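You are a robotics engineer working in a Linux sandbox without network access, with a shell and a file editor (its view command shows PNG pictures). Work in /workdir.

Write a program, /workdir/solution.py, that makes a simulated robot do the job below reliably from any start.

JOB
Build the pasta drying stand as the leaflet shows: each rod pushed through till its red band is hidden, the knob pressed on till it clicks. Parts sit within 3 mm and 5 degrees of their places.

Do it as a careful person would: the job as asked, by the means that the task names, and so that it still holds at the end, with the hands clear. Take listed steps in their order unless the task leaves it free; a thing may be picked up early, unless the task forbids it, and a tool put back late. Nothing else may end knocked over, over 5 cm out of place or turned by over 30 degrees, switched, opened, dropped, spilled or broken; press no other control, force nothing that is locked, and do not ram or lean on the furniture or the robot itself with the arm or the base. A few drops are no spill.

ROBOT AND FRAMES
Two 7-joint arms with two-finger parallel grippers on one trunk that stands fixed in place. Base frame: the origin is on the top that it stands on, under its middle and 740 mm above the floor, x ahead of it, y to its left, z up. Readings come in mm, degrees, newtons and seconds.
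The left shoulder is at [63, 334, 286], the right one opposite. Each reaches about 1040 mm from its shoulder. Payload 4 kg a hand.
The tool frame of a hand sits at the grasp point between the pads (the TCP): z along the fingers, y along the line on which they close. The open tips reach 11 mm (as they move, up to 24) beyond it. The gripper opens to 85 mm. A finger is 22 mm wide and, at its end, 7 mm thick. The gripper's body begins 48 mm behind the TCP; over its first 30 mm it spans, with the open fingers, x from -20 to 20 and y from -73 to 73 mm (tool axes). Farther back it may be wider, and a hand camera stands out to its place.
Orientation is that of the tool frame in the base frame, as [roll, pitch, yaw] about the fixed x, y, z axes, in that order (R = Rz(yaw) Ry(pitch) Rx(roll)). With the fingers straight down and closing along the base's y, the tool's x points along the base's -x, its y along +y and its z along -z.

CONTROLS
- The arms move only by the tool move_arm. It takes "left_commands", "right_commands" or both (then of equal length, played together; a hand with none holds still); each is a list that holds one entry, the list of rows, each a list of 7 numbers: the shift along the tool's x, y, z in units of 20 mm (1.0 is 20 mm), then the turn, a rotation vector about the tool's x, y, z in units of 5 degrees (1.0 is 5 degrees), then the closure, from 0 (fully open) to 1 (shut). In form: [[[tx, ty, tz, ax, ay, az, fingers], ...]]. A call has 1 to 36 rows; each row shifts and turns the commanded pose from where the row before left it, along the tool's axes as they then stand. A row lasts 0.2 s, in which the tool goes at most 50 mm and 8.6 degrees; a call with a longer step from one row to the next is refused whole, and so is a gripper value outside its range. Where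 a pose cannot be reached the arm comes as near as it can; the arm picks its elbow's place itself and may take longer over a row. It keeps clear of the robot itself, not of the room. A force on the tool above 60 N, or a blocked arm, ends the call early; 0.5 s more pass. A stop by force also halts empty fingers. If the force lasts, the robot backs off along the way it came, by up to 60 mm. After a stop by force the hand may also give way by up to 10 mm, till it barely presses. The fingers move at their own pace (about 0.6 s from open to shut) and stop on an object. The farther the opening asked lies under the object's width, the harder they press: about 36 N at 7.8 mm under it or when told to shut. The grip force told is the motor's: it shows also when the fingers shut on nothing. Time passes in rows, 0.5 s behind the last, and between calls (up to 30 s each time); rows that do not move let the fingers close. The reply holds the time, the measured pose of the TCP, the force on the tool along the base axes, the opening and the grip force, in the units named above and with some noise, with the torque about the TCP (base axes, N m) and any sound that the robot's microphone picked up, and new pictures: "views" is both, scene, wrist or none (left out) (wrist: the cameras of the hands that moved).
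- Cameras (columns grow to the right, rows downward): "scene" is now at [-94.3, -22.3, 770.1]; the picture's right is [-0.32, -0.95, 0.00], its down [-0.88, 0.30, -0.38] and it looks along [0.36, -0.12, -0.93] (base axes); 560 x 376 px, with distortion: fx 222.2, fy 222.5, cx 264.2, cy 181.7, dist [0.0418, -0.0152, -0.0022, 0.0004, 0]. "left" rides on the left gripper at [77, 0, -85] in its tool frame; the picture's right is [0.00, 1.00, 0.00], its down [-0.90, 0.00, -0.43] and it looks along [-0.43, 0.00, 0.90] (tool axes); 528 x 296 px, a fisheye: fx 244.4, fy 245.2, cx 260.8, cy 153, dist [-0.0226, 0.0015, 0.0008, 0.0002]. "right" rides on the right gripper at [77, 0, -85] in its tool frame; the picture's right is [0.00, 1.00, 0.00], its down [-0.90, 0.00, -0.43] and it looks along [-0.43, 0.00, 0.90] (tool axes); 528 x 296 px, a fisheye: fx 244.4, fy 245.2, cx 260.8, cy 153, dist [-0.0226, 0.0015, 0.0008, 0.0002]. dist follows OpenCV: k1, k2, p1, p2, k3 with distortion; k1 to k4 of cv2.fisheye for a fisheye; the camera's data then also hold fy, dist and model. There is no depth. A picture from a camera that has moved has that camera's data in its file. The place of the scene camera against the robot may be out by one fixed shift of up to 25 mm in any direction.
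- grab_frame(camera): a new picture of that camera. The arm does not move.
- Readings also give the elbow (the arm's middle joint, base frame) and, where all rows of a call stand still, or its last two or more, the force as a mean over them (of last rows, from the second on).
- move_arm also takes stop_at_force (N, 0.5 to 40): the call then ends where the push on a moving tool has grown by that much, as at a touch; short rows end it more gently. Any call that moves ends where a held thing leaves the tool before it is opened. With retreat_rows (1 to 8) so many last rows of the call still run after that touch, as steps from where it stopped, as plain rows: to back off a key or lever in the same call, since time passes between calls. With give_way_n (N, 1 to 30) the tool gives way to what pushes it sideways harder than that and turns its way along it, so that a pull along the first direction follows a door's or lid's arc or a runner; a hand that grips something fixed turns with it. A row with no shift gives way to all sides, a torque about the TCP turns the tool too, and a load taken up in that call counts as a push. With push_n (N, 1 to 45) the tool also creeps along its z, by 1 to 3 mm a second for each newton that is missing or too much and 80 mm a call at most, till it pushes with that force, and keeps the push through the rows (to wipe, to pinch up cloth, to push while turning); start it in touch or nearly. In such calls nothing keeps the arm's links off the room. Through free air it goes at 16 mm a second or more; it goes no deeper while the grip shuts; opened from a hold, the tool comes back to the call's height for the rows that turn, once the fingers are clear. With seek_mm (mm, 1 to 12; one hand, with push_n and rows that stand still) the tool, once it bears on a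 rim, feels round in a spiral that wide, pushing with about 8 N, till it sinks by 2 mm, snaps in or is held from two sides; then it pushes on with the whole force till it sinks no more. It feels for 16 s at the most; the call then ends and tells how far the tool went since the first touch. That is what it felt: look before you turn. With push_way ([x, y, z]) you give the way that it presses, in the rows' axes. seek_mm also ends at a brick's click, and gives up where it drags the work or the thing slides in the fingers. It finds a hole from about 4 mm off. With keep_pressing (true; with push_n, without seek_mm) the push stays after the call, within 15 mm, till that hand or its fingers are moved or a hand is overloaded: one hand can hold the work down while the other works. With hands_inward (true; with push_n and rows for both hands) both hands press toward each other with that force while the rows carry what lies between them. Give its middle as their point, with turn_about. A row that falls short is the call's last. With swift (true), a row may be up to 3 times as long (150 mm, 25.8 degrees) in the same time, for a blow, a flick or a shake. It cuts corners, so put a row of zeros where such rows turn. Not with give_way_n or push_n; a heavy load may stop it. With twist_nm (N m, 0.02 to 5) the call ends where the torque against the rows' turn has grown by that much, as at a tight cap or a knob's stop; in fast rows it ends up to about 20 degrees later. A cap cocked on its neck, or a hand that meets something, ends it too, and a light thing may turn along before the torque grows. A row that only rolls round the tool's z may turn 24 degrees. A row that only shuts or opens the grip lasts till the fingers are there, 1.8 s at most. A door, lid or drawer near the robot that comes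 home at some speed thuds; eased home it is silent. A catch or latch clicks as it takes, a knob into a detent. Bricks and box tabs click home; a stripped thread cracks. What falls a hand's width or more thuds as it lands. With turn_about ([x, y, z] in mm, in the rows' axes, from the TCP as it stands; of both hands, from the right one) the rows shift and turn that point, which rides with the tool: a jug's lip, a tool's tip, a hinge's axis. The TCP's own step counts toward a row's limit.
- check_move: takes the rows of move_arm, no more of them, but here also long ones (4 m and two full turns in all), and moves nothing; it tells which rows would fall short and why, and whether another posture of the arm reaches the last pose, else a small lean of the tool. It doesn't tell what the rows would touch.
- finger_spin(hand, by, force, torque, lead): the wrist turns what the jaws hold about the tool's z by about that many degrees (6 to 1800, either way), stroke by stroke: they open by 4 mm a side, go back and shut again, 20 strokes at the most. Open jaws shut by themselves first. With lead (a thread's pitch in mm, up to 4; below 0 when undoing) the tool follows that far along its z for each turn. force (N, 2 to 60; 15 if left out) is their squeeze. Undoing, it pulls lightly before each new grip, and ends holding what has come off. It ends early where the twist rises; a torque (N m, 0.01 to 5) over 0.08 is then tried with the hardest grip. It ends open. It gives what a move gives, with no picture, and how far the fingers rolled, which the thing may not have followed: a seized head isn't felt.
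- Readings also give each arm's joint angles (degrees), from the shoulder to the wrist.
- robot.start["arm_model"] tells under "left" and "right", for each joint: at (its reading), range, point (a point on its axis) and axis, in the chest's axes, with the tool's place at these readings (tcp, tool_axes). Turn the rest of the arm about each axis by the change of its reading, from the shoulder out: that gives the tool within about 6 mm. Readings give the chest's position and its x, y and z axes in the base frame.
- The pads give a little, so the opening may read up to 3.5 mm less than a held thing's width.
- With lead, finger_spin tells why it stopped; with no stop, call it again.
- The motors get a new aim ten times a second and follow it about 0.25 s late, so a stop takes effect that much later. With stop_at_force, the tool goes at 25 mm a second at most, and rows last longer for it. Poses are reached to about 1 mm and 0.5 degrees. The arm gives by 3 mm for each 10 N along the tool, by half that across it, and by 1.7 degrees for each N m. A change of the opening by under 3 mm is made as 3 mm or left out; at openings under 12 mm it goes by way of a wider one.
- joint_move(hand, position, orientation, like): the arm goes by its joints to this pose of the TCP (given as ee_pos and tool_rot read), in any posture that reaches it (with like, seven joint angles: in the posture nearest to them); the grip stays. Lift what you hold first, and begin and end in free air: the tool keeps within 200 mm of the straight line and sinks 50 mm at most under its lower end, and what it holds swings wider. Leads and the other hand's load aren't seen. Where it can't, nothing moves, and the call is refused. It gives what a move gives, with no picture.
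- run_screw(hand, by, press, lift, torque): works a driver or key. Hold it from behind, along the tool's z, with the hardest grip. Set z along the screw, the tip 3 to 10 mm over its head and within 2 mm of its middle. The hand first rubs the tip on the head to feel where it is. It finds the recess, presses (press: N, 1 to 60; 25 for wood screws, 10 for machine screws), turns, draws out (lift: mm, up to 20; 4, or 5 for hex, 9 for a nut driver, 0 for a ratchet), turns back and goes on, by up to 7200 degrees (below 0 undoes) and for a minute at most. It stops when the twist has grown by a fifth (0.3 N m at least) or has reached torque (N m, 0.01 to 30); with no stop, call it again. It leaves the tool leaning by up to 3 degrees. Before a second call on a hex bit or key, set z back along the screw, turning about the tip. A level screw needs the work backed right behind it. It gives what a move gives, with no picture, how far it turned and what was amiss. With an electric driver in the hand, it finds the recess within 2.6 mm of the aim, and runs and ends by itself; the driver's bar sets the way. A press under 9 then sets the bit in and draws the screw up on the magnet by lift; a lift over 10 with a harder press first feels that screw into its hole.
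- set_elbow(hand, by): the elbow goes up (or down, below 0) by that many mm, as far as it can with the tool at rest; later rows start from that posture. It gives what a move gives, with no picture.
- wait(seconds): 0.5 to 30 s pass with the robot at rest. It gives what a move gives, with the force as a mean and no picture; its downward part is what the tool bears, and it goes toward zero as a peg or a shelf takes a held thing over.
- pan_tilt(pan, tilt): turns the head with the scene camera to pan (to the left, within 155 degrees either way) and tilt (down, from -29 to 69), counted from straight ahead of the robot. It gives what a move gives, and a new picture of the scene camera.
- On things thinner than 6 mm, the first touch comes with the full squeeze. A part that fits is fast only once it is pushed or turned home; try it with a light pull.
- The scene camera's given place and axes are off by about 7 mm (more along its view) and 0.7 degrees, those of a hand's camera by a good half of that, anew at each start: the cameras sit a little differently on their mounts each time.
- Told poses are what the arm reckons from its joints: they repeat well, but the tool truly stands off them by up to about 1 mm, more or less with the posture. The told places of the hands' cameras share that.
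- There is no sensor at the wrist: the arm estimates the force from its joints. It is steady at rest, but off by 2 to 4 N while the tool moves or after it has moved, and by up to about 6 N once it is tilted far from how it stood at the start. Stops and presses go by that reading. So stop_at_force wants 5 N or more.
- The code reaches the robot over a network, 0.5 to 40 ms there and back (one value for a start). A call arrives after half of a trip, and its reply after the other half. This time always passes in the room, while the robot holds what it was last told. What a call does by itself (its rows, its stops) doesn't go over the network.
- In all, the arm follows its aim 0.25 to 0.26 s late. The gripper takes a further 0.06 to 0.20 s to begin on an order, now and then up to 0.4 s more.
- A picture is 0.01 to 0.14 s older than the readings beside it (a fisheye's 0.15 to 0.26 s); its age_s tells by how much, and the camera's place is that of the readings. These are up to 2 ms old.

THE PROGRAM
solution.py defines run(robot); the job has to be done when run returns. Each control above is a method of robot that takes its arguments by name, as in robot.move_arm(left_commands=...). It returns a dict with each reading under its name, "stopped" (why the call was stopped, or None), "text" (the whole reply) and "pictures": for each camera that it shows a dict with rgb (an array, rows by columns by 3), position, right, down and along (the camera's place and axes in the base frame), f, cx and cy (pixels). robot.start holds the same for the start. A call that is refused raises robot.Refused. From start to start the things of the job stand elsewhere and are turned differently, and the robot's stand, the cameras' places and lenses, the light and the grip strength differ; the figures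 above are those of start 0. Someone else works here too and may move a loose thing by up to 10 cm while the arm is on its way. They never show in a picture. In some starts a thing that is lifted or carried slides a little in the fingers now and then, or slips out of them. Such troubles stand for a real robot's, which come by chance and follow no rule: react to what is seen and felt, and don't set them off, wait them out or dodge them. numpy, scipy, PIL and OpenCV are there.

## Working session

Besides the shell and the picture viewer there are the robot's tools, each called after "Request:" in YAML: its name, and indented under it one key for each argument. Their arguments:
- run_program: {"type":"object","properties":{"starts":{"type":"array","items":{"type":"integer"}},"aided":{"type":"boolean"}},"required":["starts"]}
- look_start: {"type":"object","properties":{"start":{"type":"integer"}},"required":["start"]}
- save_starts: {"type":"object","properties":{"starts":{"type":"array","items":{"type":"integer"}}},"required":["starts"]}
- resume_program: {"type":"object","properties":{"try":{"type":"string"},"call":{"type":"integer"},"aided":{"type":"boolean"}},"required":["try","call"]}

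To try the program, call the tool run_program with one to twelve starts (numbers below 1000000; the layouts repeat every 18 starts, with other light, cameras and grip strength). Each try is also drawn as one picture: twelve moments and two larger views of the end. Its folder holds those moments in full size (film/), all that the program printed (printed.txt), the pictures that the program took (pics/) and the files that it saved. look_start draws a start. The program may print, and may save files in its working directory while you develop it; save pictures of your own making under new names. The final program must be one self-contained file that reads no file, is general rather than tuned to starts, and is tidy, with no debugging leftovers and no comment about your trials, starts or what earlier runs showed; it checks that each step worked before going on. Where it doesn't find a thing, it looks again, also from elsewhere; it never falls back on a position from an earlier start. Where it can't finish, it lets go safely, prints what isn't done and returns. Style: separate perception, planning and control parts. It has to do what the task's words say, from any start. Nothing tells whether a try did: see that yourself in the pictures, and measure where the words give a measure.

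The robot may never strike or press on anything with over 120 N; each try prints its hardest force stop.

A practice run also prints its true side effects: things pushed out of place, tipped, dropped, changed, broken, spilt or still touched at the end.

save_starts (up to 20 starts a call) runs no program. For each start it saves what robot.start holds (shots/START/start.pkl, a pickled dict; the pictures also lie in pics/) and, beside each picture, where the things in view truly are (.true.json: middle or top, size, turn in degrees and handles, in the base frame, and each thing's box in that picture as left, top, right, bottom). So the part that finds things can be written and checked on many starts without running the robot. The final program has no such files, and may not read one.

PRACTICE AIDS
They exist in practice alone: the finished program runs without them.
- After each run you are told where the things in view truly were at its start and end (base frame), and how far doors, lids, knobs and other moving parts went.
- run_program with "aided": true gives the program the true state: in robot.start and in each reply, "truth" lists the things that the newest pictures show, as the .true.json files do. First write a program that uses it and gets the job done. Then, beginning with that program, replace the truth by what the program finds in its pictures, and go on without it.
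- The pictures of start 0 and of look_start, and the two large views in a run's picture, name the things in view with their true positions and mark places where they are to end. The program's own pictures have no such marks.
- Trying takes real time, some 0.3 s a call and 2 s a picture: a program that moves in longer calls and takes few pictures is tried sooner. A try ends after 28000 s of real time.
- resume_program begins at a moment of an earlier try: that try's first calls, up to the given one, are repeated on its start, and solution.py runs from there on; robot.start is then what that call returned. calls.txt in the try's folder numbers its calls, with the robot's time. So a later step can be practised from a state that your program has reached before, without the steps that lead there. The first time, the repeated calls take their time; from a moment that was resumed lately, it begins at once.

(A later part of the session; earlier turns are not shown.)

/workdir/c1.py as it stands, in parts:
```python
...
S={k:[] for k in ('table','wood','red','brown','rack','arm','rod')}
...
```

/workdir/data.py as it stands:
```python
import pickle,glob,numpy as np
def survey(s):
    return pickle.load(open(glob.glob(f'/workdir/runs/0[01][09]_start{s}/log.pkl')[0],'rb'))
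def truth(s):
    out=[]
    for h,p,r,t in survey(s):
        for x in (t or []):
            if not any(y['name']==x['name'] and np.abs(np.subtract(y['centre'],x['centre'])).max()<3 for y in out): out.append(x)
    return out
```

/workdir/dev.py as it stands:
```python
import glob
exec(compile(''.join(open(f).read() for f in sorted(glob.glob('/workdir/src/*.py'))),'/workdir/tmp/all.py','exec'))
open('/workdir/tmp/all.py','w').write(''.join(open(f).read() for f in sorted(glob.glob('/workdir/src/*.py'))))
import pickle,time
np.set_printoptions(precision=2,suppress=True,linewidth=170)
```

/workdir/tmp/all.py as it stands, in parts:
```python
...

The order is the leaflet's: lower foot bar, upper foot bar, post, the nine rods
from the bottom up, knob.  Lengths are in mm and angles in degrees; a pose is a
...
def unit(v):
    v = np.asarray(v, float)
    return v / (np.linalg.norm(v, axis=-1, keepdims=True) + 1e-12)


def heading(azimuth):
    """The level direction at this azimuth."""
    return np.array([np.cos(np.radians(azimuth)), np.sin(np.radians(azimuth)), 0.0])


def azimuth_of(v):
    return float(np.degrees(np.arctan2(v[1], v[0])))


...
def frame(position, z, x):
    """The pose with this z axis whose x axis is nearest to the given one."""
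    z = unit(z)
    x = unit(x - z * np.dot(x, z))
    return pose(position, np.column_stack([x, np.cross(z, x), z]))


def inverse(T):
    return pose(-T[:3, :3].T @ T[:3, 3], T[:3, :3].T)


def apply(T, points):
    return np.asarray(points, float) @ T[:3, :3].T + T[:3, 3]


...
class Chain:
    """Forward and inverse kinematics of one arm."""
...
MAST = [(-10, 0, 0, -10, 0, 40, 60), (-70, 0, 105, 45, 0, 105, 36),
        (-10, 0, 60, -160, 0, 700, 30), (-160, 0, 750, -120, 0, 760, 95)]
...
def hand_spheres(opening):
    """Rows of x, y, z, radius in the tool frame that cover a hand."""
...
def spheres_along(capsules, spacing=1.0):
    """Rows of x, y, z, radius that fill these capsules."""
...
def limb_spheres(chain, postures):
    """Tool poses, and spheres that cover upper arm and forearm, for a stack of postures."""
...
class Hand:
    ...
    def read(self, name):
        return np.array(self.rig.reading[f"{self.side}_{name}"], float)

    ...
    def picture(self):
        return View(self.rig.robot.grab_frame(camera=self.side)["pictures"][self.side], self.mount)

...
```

View /workdir/tmp/c.png

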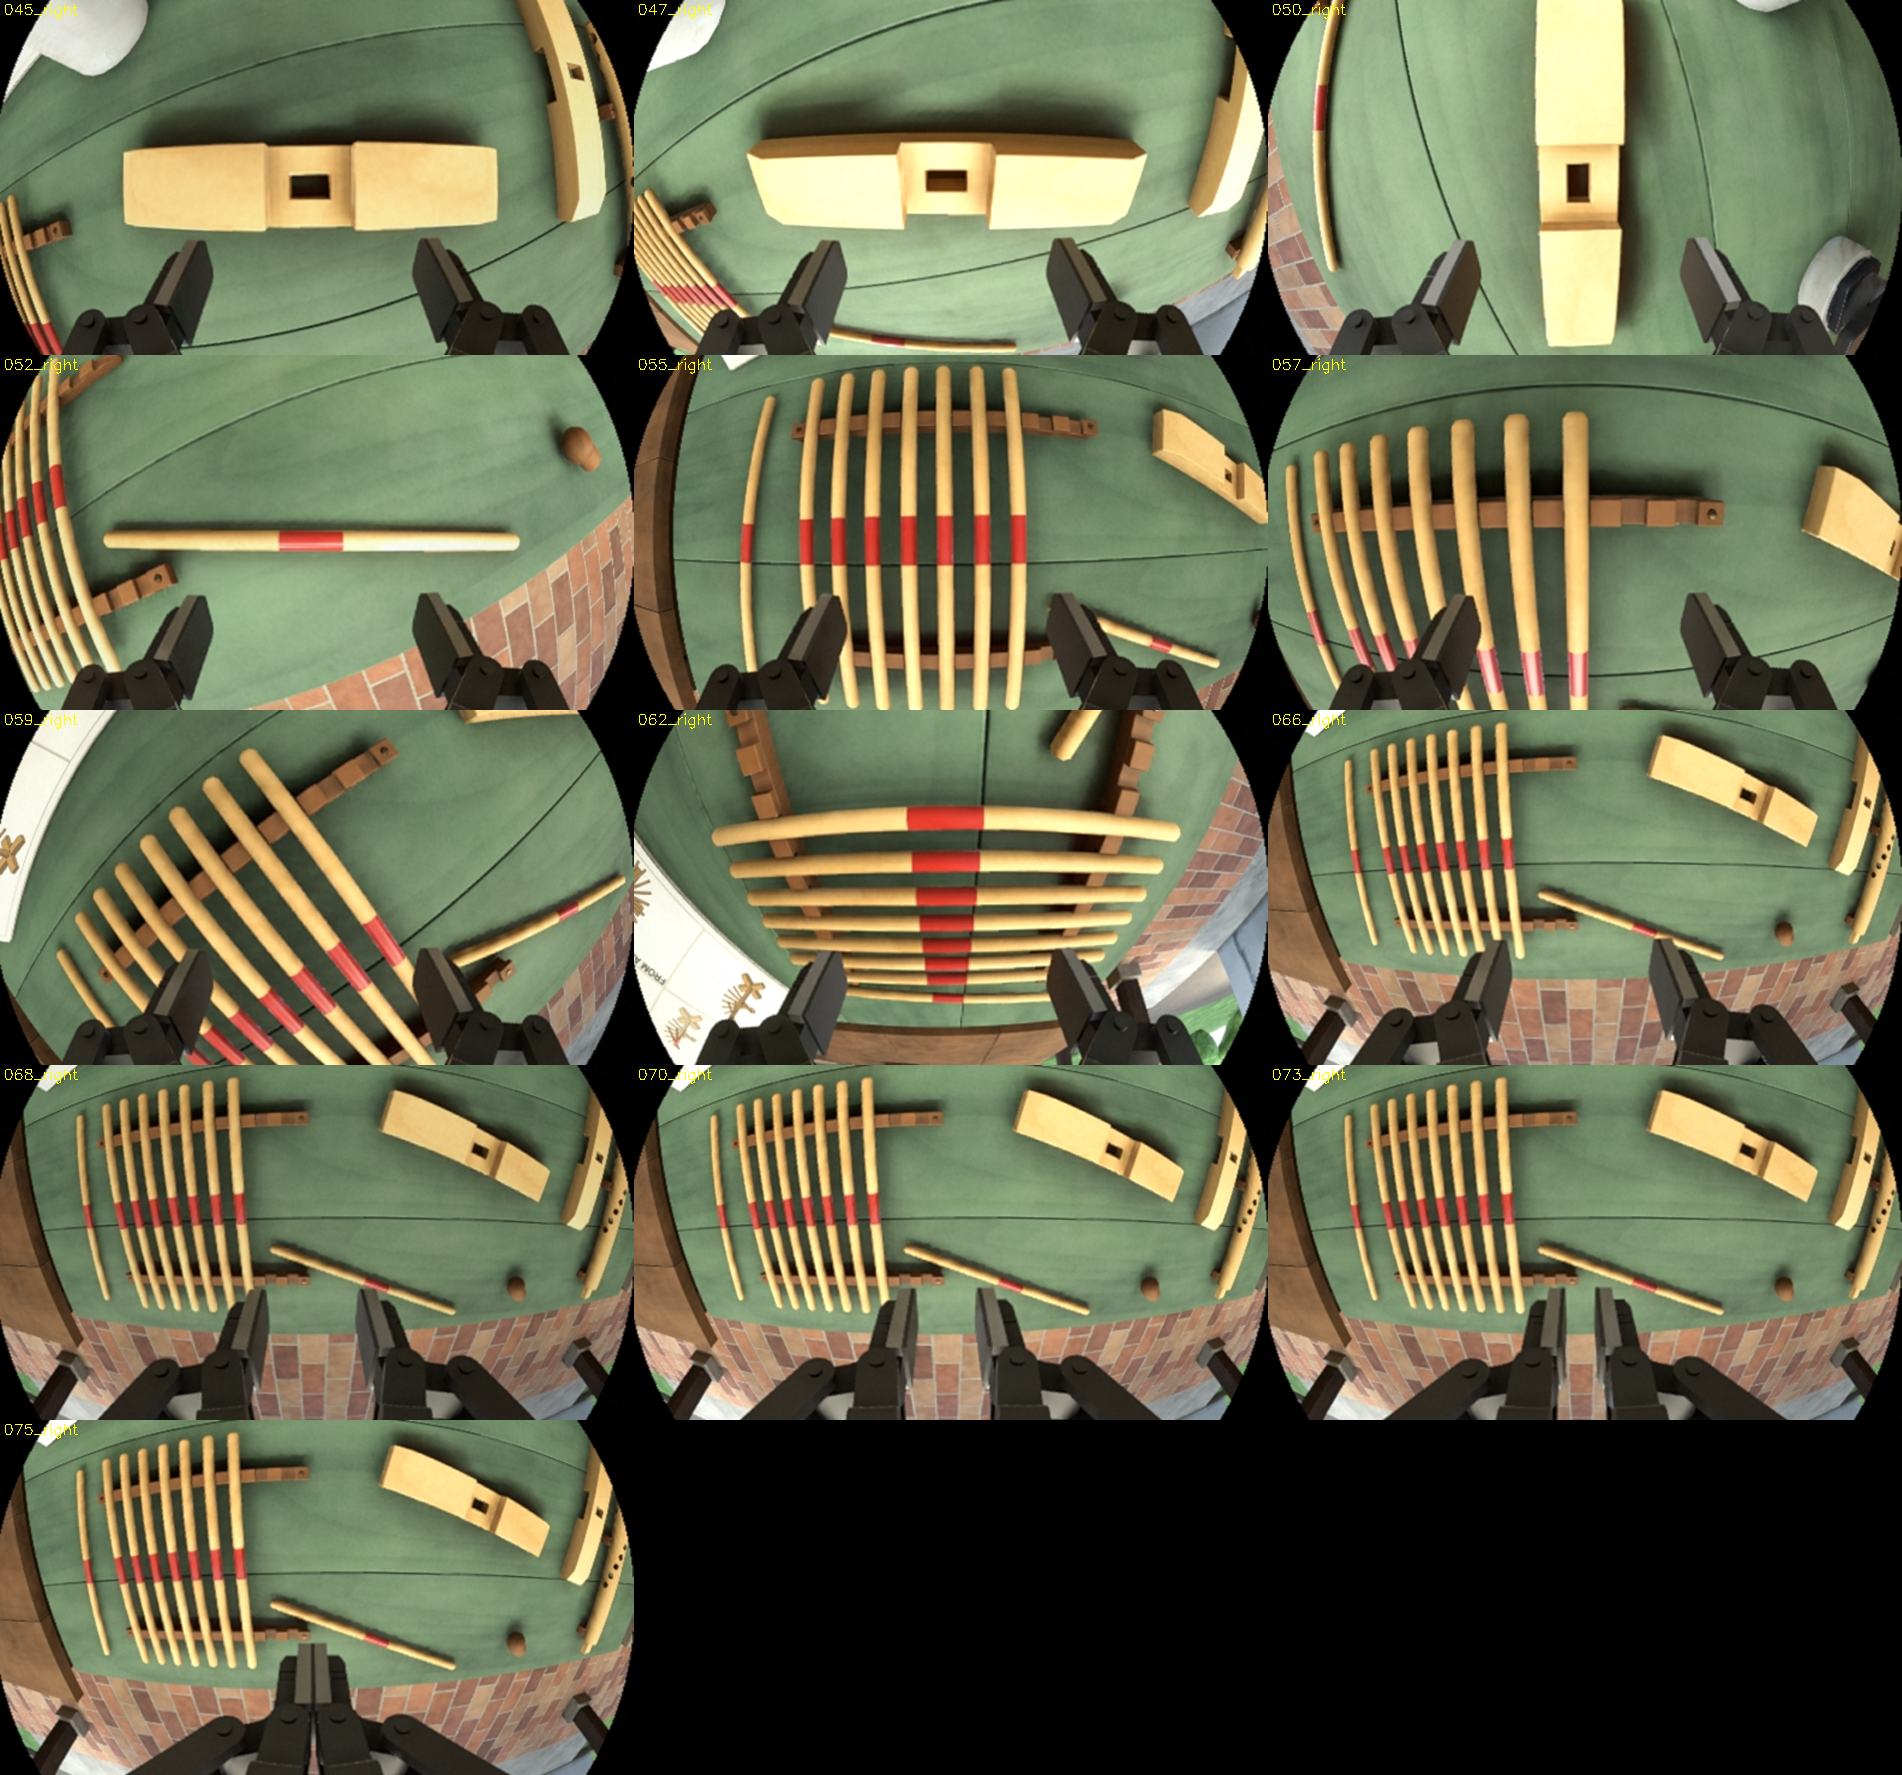

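```bash
cd /workdir && rm -f tmp/*.png && sed -i '/matplotlib/d; /^f,a=plt/,$d' c1.py && cat >> c1.py <<'EOF'
im=np.full((500,1000,3),255,np.uint8)
for k in range(-2,5):
    cv2.line(im,(int(100+k*100),0),(int(100+k*100),500),(220,220,220));cv2.line(im,(int(600+k*100),0),(int(600+k*100),500),(220,220,220)); cv2.line(im,(0,250+k*100),(1000,250+k*100),(220,220,220))
for k,c in dict(table=(0,160,0),wood=(0,220,220),rod=(0,140,255),red=(0,0,255),brown=(0,0,0),arm=(255,0,0)).items():
    x=np.log(np.vstack(S[k]))
    for r,g,b in x:
        cv2.circle(im,(int(100+200*(r-g)),int(250-200*(b-g))),1,c,-1); cv2.circle(im,(int(600+200*(r-g)),int(250-200*g)),1,c,-1)
cv2.imwrite('tmp/c.png',im)
EOF
python3 c1.py
```

```text
[[ 80.    97.    70.  ]
 [ 89.05 109.    79.35]
 [118.5  142.   107.  ]
 [144.65 172.3  133.  ]
 [157.   181.   144.  ]]
[[-0.26 -0.4 ]
 [-0.24 -0.36]
 [-0.17 -0.27]
 [-0.11 -0.21]
 [-0.11 -0.2 ]]
```

View /workdir/tmp/c.png

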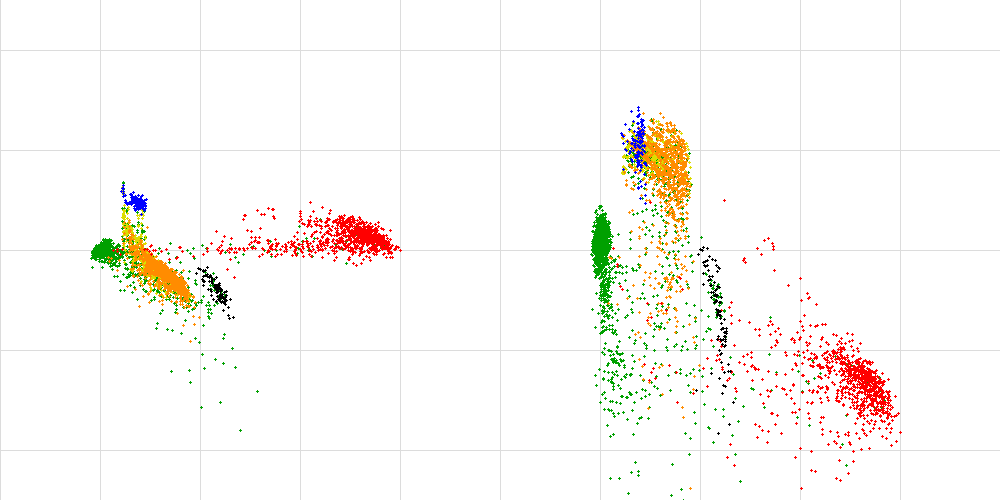

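```bash
cd /workdir && ls -la --time-style=full-iso runs/010_start*/log.pkl | awk '{print $7,$9}'; cat runs/010_start9/calls.txt | cut -c1-200
```

```text
15:16:43.630491781 runs/010_start10/log.pkl
15:17:04.965850297 runs/010_start11/log.pkl
15:16:44.464364200 runs/010_start12/log.pkl
15:16:46.125955985 runs/010_start13/log.pkl
15:16:21.473915096 runs/010_start14/log.pkl
15:16:31.556730513 runs/010_start15/log.pkl
15:16:29.197807290 runs/010_start16/log.pkl
15:16:26.974332630 runs/010_start17/log.pkl
15:16:59.536038999 runs/010_start9/log.pkl
1 2.5 s move_arm
2 2.5 s grab_frame
3 5.8 s move_arm
4 8.0 s joint_move
5 8.9 s move_arm
6 8.9 s grab_frame
7 13.3 s move_arm
8 13.3 s grab_frame
9 25.0 s move_arm
10 27.9 s move_arm
11 31.3 s joint_move
12 32.2 s move_arm
13 32.2 s grab_frame
14 35.8 s move_arm
15 37.9 s joint_move
16 38.8 s move_arm
17 38.8 s grab_frame
18 42.9 s move_arm
19 44.6 s joint_move
20 45.6 s move_arm
21 45.6 s grab_frame
```

```bash
cd /workdir && cat > src/b_parts.py <<'EOF'


# =============================================================================
# Geometry: the parts of the kit
# =============================================================================
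# An outline is an array with a row for each sample of a visible edge: its place,
# the edge's direction, the way out of the part, and the kind of edge.

RIM, HOLLOW, BAND, BROWN = range(4)


def edge_rows(points, tangents, outward, kind):
    points = np.reshape(points, (-1, 3))
    return np.column_stack([points, np.broadcast_to(tangents, points.shape),
                            np.broadcast_to(outward, points.shape), np.full(len(points), kind)])


def straight_edge(start, end, outward, kind=RIM, spacing=6.0):
    start, run = np.array(start, float), np.subtract(end, start)
    count = max(2, int(np.linalg.norm(run) / spacing))
    shares = (np.arange(count) + 0.7) / (count + 0.4)
    return edge_rows(start + shares[:, None] * run, unit(run), outward, kind)


def ring(count, phase=0.0):
    """Unit vectors round the z axis."""
    angles = np.radians(phase + np.arange(count) * 360 / count)
    return np.column_stack([np.cos(angles), np.sin(angles), np.zeros(count)])


def prism_outline(profile, half_width, eye, spacing=6.0):
    """Silhouette of a profile (x, z, counter-clockwise) that is drawn out along y."""
    corners = np.insert(np.array(profile, float), 1, 0, axis=1)
    ends = np.roll(corners, -1, axis=0)
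    normals = unit(np.cross(Y, ends - corners))
    facing = ((eye - corners) * normals).sum(1) > 0
    edges = []
    for i, (start, end) in enumerate(zip(corners, ends)):
        for side in (-Y, Y):
            if (eye @ side > half_width) != facing[i]:
                edges.append(straight_edge(start + half_width * side, end + half_width * side,
                                           normals[i] + side, RIM, spacing))
        if facing[i] != facing[i - 1] and np.cross(normals[i - 1], normals[i])[1] < 0:
            edges.append(straight_edge(start - half_width * Y, start + half_width * Y,
                                       normals[i] + normals[i - 1], RIM, spacing / 1.5))
    return edges


def cylinder_outline(radius, low, high, eye, kind=RIM, spacing=6.0):
    spread = np.degrees(np.arccos(radius / max(np.hypot(*eye[:2]), radius)))
    sides = [heading(azimuth_of(eye) + way * spread) for way in (-1, 1)]
    return [straight_edge(radius * side + low * Z, radius * side + high * Z, side, kind, spacing)
            for side in sides]


def face_outline(radius, height, way, eye, kind=RIM):
    """The silhouette's share of a cylinder's end face, which looks along way * z."""
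    radial = ring(11, azimuth_of(eye) - 50)[[0]]
    radial = np.array([heading(azimuth_of(eye) + turn) for turn in range(-55, 56, 11)])
    if way * (eye[2] - height) > 0:
        radial = -radial
    return edge_rows(radius * radial + height * Z, np.cross(Z, radial), radial + way * Z, kind)


def ball_outline(radius, centre, eye, count, kind=RIM):
    line = eye - centre
    share = min(radius / np.linalg.norm(line), 1.0)
    axes = frame(centre, line, Z + 0.01 * X)[:3, :3]
    radial = ring(count) @ axes.T
    points = centre + radius * (share * axes[:, 2] + np.sqrt(1 - share ** 2) * radial)
    return edge_rows(points, np.cross(axes[:, 2], radial), radial, kind)


class Part:
    """A part and its pose: in the base frame, or in the tool frame of the hand that holds it."""

    name = "part"
    capsules = ()               # rows of start, end and radius that cover it

    def __init__(self, place):
        self.pose = place
        self.carrier = None

    @property
    def centre(self):
        return apply(self.pose, self.middle)

    middle = np.zeros(3)

    def capsules_at(self, place):
        own = np.array(self.capsules, float)
        return np.column_stack([apply(place, own[:, :3]), apply(place, own[:, 3:6]), own[:, 6]])


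class Bar(Part):
    """A foot bar: origin under its middle, x along it."""

    LENGTH, WIDTH, HEIGHT = 260.0, 50.0, 30.0
    middle = 15.0 * Z
    capsules = [(-117, y, 15, 117, y, 15, 16) for y in (-10.5, 10.5)]

    def outline(self, eye):
        edges = prism_outline(self.profile, self.WIDTH / 2, eye)
        height, half = self.mortise
        if eye[2] > height:
            for across, along in ((X, Y), (-X, Y), (Y, X), (-Y, X)):
                centre, run = half * across + height * Z, 0.8 * half * along
                edges.append(straight_edge(centre - run, centre + run, -across, HOLLOW, 2.0))
        return np.vstack(edges)


class LowerBar(Bar):
    name = "lower foot bar"
    profile = [(-130, 0), (130, 0), (130, 20.3), (109.5, 30), (26, 30), (26, 15), (-26, 15),
               (-26, 30), (-109.5, 30), (-130, 20.3)]
    mortise = 15.0, np.array([12.3, 7.3, 0])


class UpperBar(Bar):
    name = "upper foot bar"
    profile = [(-130, 0), (-26, 0), (-26, 15), (26, 15), (26, 0), (130, 0), (130, 20.3),
               (109.5, 30), (-109.5, 30), (-130, 20.3)]
    mortise = 30.0, np.array([7.3, 12.3, 0])


class Post(Part):
    """The post: origin in its shoulder, z up it, x along the tenon's long side."""

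    name = "post"
    RADIUS, LENGTH, TENON, PIN, BORE = 19.0, 300.0, 28.0, 15.0, 6.25
    middle = 143.5 * Z
    capsules = [(0, 0, 12, 0, 0, 288, 20), (0, 0, -17, 0, 0, 0, 13), (0, 0, 300, 0, 0, 310, 6)]
    holes = [frame((122.5 + 20 * i) * Z, heading(20 * i), Z) for i in range(9)]

    def outline(self, eye):
        top = self.LENGTH
        edges = cylinder_outline(self.RADIUS, 3, top - 5, eye, spacing=5.0)
        edges += [face_outline(self.RADIUS, 0, -1, eye)]
        edges += cylinder_outline(5.0, top + 2, top + 10, eye, spacing=2.0)
        tenon = [(-12, -self.TENON), (12, -self.TENON), (12, -2), (-12, -2)]
        tenon = np.vstack(prism_outline(tenon, 7.0, eye, 3.0))
        edges.append(tenon[tenon[:, 2] < -3])
        around = ring(14)
        for hole, way in itertools.product(self.holes, (-1, 1)):
            axis, centre = way * hole[:3, 2], hole[:3, 3]
            if unit(eye - centre - self.RADIUS * axis) @ axis > 0.55:
                side = np.cross(Z, axis)
                radial = around[:, :1] * side + around[:, 1:2] * Z
                along = around[:, :1] * Z - around[:, 1:2] * side
                depth = np.sqrt(self.RADIUS ** 2 - (self.BORE * around[:, :1]) ** 2)
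                along = along + axis * self.BORE * around[:, :1] * around[:, 1:2] / depth
                edges.append(edge_rows(centre + self.BORE * radial + depth * axis, along,
                                       -radial, HOLLOW))
        return np.vstack(edges)


class Rod(Part):
    """A drying rod: origin in its middle, z along it."""

    name = "rod"
    RADIUS, HALF, BAND = 6.0, 150.0, 18.8
    capsules = [(0, 0, -144, 0, 0, 144, 6)]

    def outline(self, eye):
        edges = []
        front = np.array([heading(azimuth_of(eye) + turn) for turn in range(-36, 37, 18)])
        for way in (-1, 1):
            edges += cylinder_outline(self.RADIUS, way * 22, way * 143, eye)
            edges.append(edge_rows(self.RADIUS * front + way * self.BAND * Z, np.cross(Z, front),
                                   -way * Z, BAND))
            tip = ball_outline(self.RADIUS, way * (self.HALF - self.RADIUS) * Z, eye, 16)
            edges.append(tip[way * tip[:, 2] > self.HALF - self.RADIUS + 1])
        return np.vstack(edges)


class Knob(Part):
    """The knob: origin in the middle of its ball, z from the socket to the top."""

    name = "knob"
    RADIUS, NECK, DEPTH = 17.0, 12.5, 25.0
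    capsules = [(0, 0, 0, 0, 0, 0, 17), (0, 0, -15, 0, 0, -15, 14)]

    def outline(self, eye):
        ball = ball_outline(self.RADIUS, np.zeros(3), eye, 36, BROWN)
        neck = np.vstack([*cylinder_outline(self.NECK, -self.DEPTH, -12, eye, BROWN, 2.0),
                          face_outline(self.NECK, -self.DEPTH, -1, eye, BROWN)])
        stem = np.linspace(-self.DEPTH + 4, -10, 4)[:, None] * Z

        def sight_gaps(rows, centres):
            rays = unit(rows[:, None, :3] - eye)
            return np.linalg.norm(np.cross(centres - eye, rays), axis=-1).min(1)

        return np.vstack([ball[sight_gaps(ball, stem) > self.NECK + 1.5],
                          neck[sight_gaps(neck, np.zeros((1, 3))) > self.RADIUS + 0.7]])
EOF
sed -i '/radial = ring(11, azimuth_of(eye) - 50)/d' src/b_parts.py
git init -q 2>/dev/null; rm -f src/b_view.py
cat > src/c1_view.py <<'EOF'


# =============================================================================
# Perception: pictures
# =============================================================================

class Camera:
    """What has been learnt about a hand's camera."""

    def __init__(self, side):
        self.side = side
        self.mount = np.eye(4)              # where it truly sits, from its told place
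        self.certainty = np.diag(np.array([2.5, 2.5, 5.0, 0.5, 0.5, 0.5]) ** -2)
        self.tint = np.array([-0.17, -0.27])    # the table's log(R/G) and log(B/G)


def ramp(value, zero, one):
    return np.clip((value - zero) / (one - zero), 0, 1)


class View:
    """A picture from a hand's fisheye camera.

    tools holds both hands' poses at that time, and screens are spheres that cover the robot.
    """

    def __init__(self, picture, camera, tools, screens):
        self.rgb = np.asarray(picture["rgb"], np.float32)
        self.camera, self.tools = camera, tools
        self.told = frame(picture["position"], picture["along"], np.array(picture["right"]))
        self.focal = np.array([picture["f"], picture["fy"]])
        self.centre = np.array([picture["cx"], picture["cy"]])
        self.lens = np.r_[1.0, picture["dist"][:4]]
        self.clear = self.unscreened(screens)
        self.table, self.wood, self.brown, self.red, self.white = self.materials()

    @property
    def pose(self):
        return self.told @ self.camera.mount

    @property
    def eye(self):
        return self.pose[:3, 3]

    def pixels(self, local):
        """Pixels of points that are given in the camera's frame."""
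        off_axis = np.hypot(local[..., 0], local[..., 1]) + 1e-9
        angle = np.arctan2(off_axis, local[..., 2])
        bent = angle * np.polynomial.polynomial.polyval(np.minimum(angle, 1.6) ** 2, self.lens)
        return local[..., :2] * (bent / off_axis)[..., None] * self.focal + self.centre

    def project(self, points):
        return self.pixels(apply(inverse(self.pose), points))

    def sample(self, image, pixels):
        """Values of an image of the picture's size at an array of pixels; 0 outside it."""
        grid = np.reshape(pixels, (-1, pixels.shape[-2], 2)).astype(np.float32)
        values = cv2.remap(image, grid, None, cv2.INTER_LINEAR)
        return values.reshape(pixels.shape[:-1] + image.shape[2:])

    def unscreened(self, screens):
        """An image that is 1 where the picture shows something else than the robot."""
        rows, columns = np.indices(self.rgb.shape[:2])
        off_centre = np.hypot(columns - self.centre[0], rows - self.centre[1])
        clear = (off_centre < 1.03 * self.focal[0]).astype(np.uint8)
        clear[:3], clear[-3:], clear[:, :3], clear[:, -3:] = 0, 0, 0, 0
        for *centre, radius in screens:
            eye = apply(inverse(self.pose), centre)
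            if np.linalg.norm(eye) > radius + 12 and eye[2] > 0:
                rim = ball_outline(radius, eye, np.zeros(3), 14)[:, :3]
                cv2.fillPoly(clear, [self.pixels(rim).round().astype(np.int32)], 0)
        return clear.astype(np.float32)

    def materials(self):
        """How much each pixel looks like the table, pale wood, brown wood, red paint and white."""
        logs = np.log(self.rgb + 4)
        hues = logs[..., [0, 2]] - logs[..., [1]]
        bright = self.rgb[..., 1]
        green = (hues[..., 0] < self.camera.tint[0] + 0.09) & (hues[..., 1] < -0.12) & (bright > 55)
        if green.mean() > 0.12:
            self.camera.tint = np.median(hues[green], axis=0)
        r, b = np.moveaxis(hues - self.camera.tint, -1, 0).astype(np.float32)
        neutral = -self.camera.tint[1]
        blown = ramp(bright, 235, 250)
        table = ramp(r, 0.14, 0.07) * ramp(b, 0.2, 0.12) * ramp(bright, 14, 24) * (1 - blown)
        white = ramp(b, neutral - 0.13, neutral - 0.07) * ramp(bright, 80, 110)
        wood = (np.maximum(ramp(r, 0.08, 0.16), blown) * ramp(r + 0.5 * b, 0.46, 0.38)
                * (1 - white) * ramp(self.rgb[..., 0], 60, 100))
        brown = (ramp(r, 0.36, 0.46) * ramp(r, 0.95, 0.8) * ramp(b, 0.06, -0.02)
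                 * ramp(bright, 175, 145))
        red = ramp(r + 2 * np.minimum(b, 0.1), 0.55, 0.75) * ramp(self.rgb[..., 0], 50, 80)
        return [np.float32(image) for image in (table, wood, brown, red, white)]
EOF
cat > v1.py <<'EOF'
exec(open('dev.py').read())
from data import *
def mkviews(s):
    st=pickle.load(open(f'shots/{s}/start.pkl','rb')); ch={h:Chain(st,h) for h in ('left','right')}; cams={h:Camera(h) for h in ch}; V=[]
    for h,p,r,_ in survey(s):
        tools={}; sc=[spheres_along(MAST)]
        for k in ch:
            tools[k]=pose(r[k+'_ee_pos'],Rotation.from_euler('xyz',r[k+'_tool_rot'],degrees=True).as_matrix())
            hs=hand_spheres(r[k+'_gripper_width']); _,c,rad=limb_spheres(ch[k],np.array(r[k+'_joint angles'])[None]); sh=ch[k].shoulder
            if k==h: hs=hs[hs[:,2]>-95]
            sc+=[np.c_[apply(tools[k],hs[:,:3]),hs[:,3]],np.c_[c[0],rad],spheres_along([[*sh[:2],30,*sh,56]],.5)]
        V.append(View(p,cams[h],tools,np.vstack(sc)))
    return V
def classim(v):
    im=v.table[...,None]*[0,110,0]+v.wood[...,None]*[0,230,230]+v.brown[...,None]*[200,60,0]+v.red[...,None]*[0,0,255]+v.white[...,None]*[200,200,200]
    return np.clip(im*(0.45+0.55*v.clear[...,None]),0,255).astype(np.uint8)
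if __name__=='__main__':
    import sys
    ims=[]
    for a in sys.argv[1:]:
        s,i=map(int,a.split('.')); v=mkviews(s)[i]; ims.append(np.vstack([v.rgb[...,::-1].astype(np.uint8),classim(v)]))
    cv2.imwrite('tmp/m.png',np.hstack(ims))
EOF
python3 v1.py 10.0 17.3 14.4
```

```text
(no output)
```

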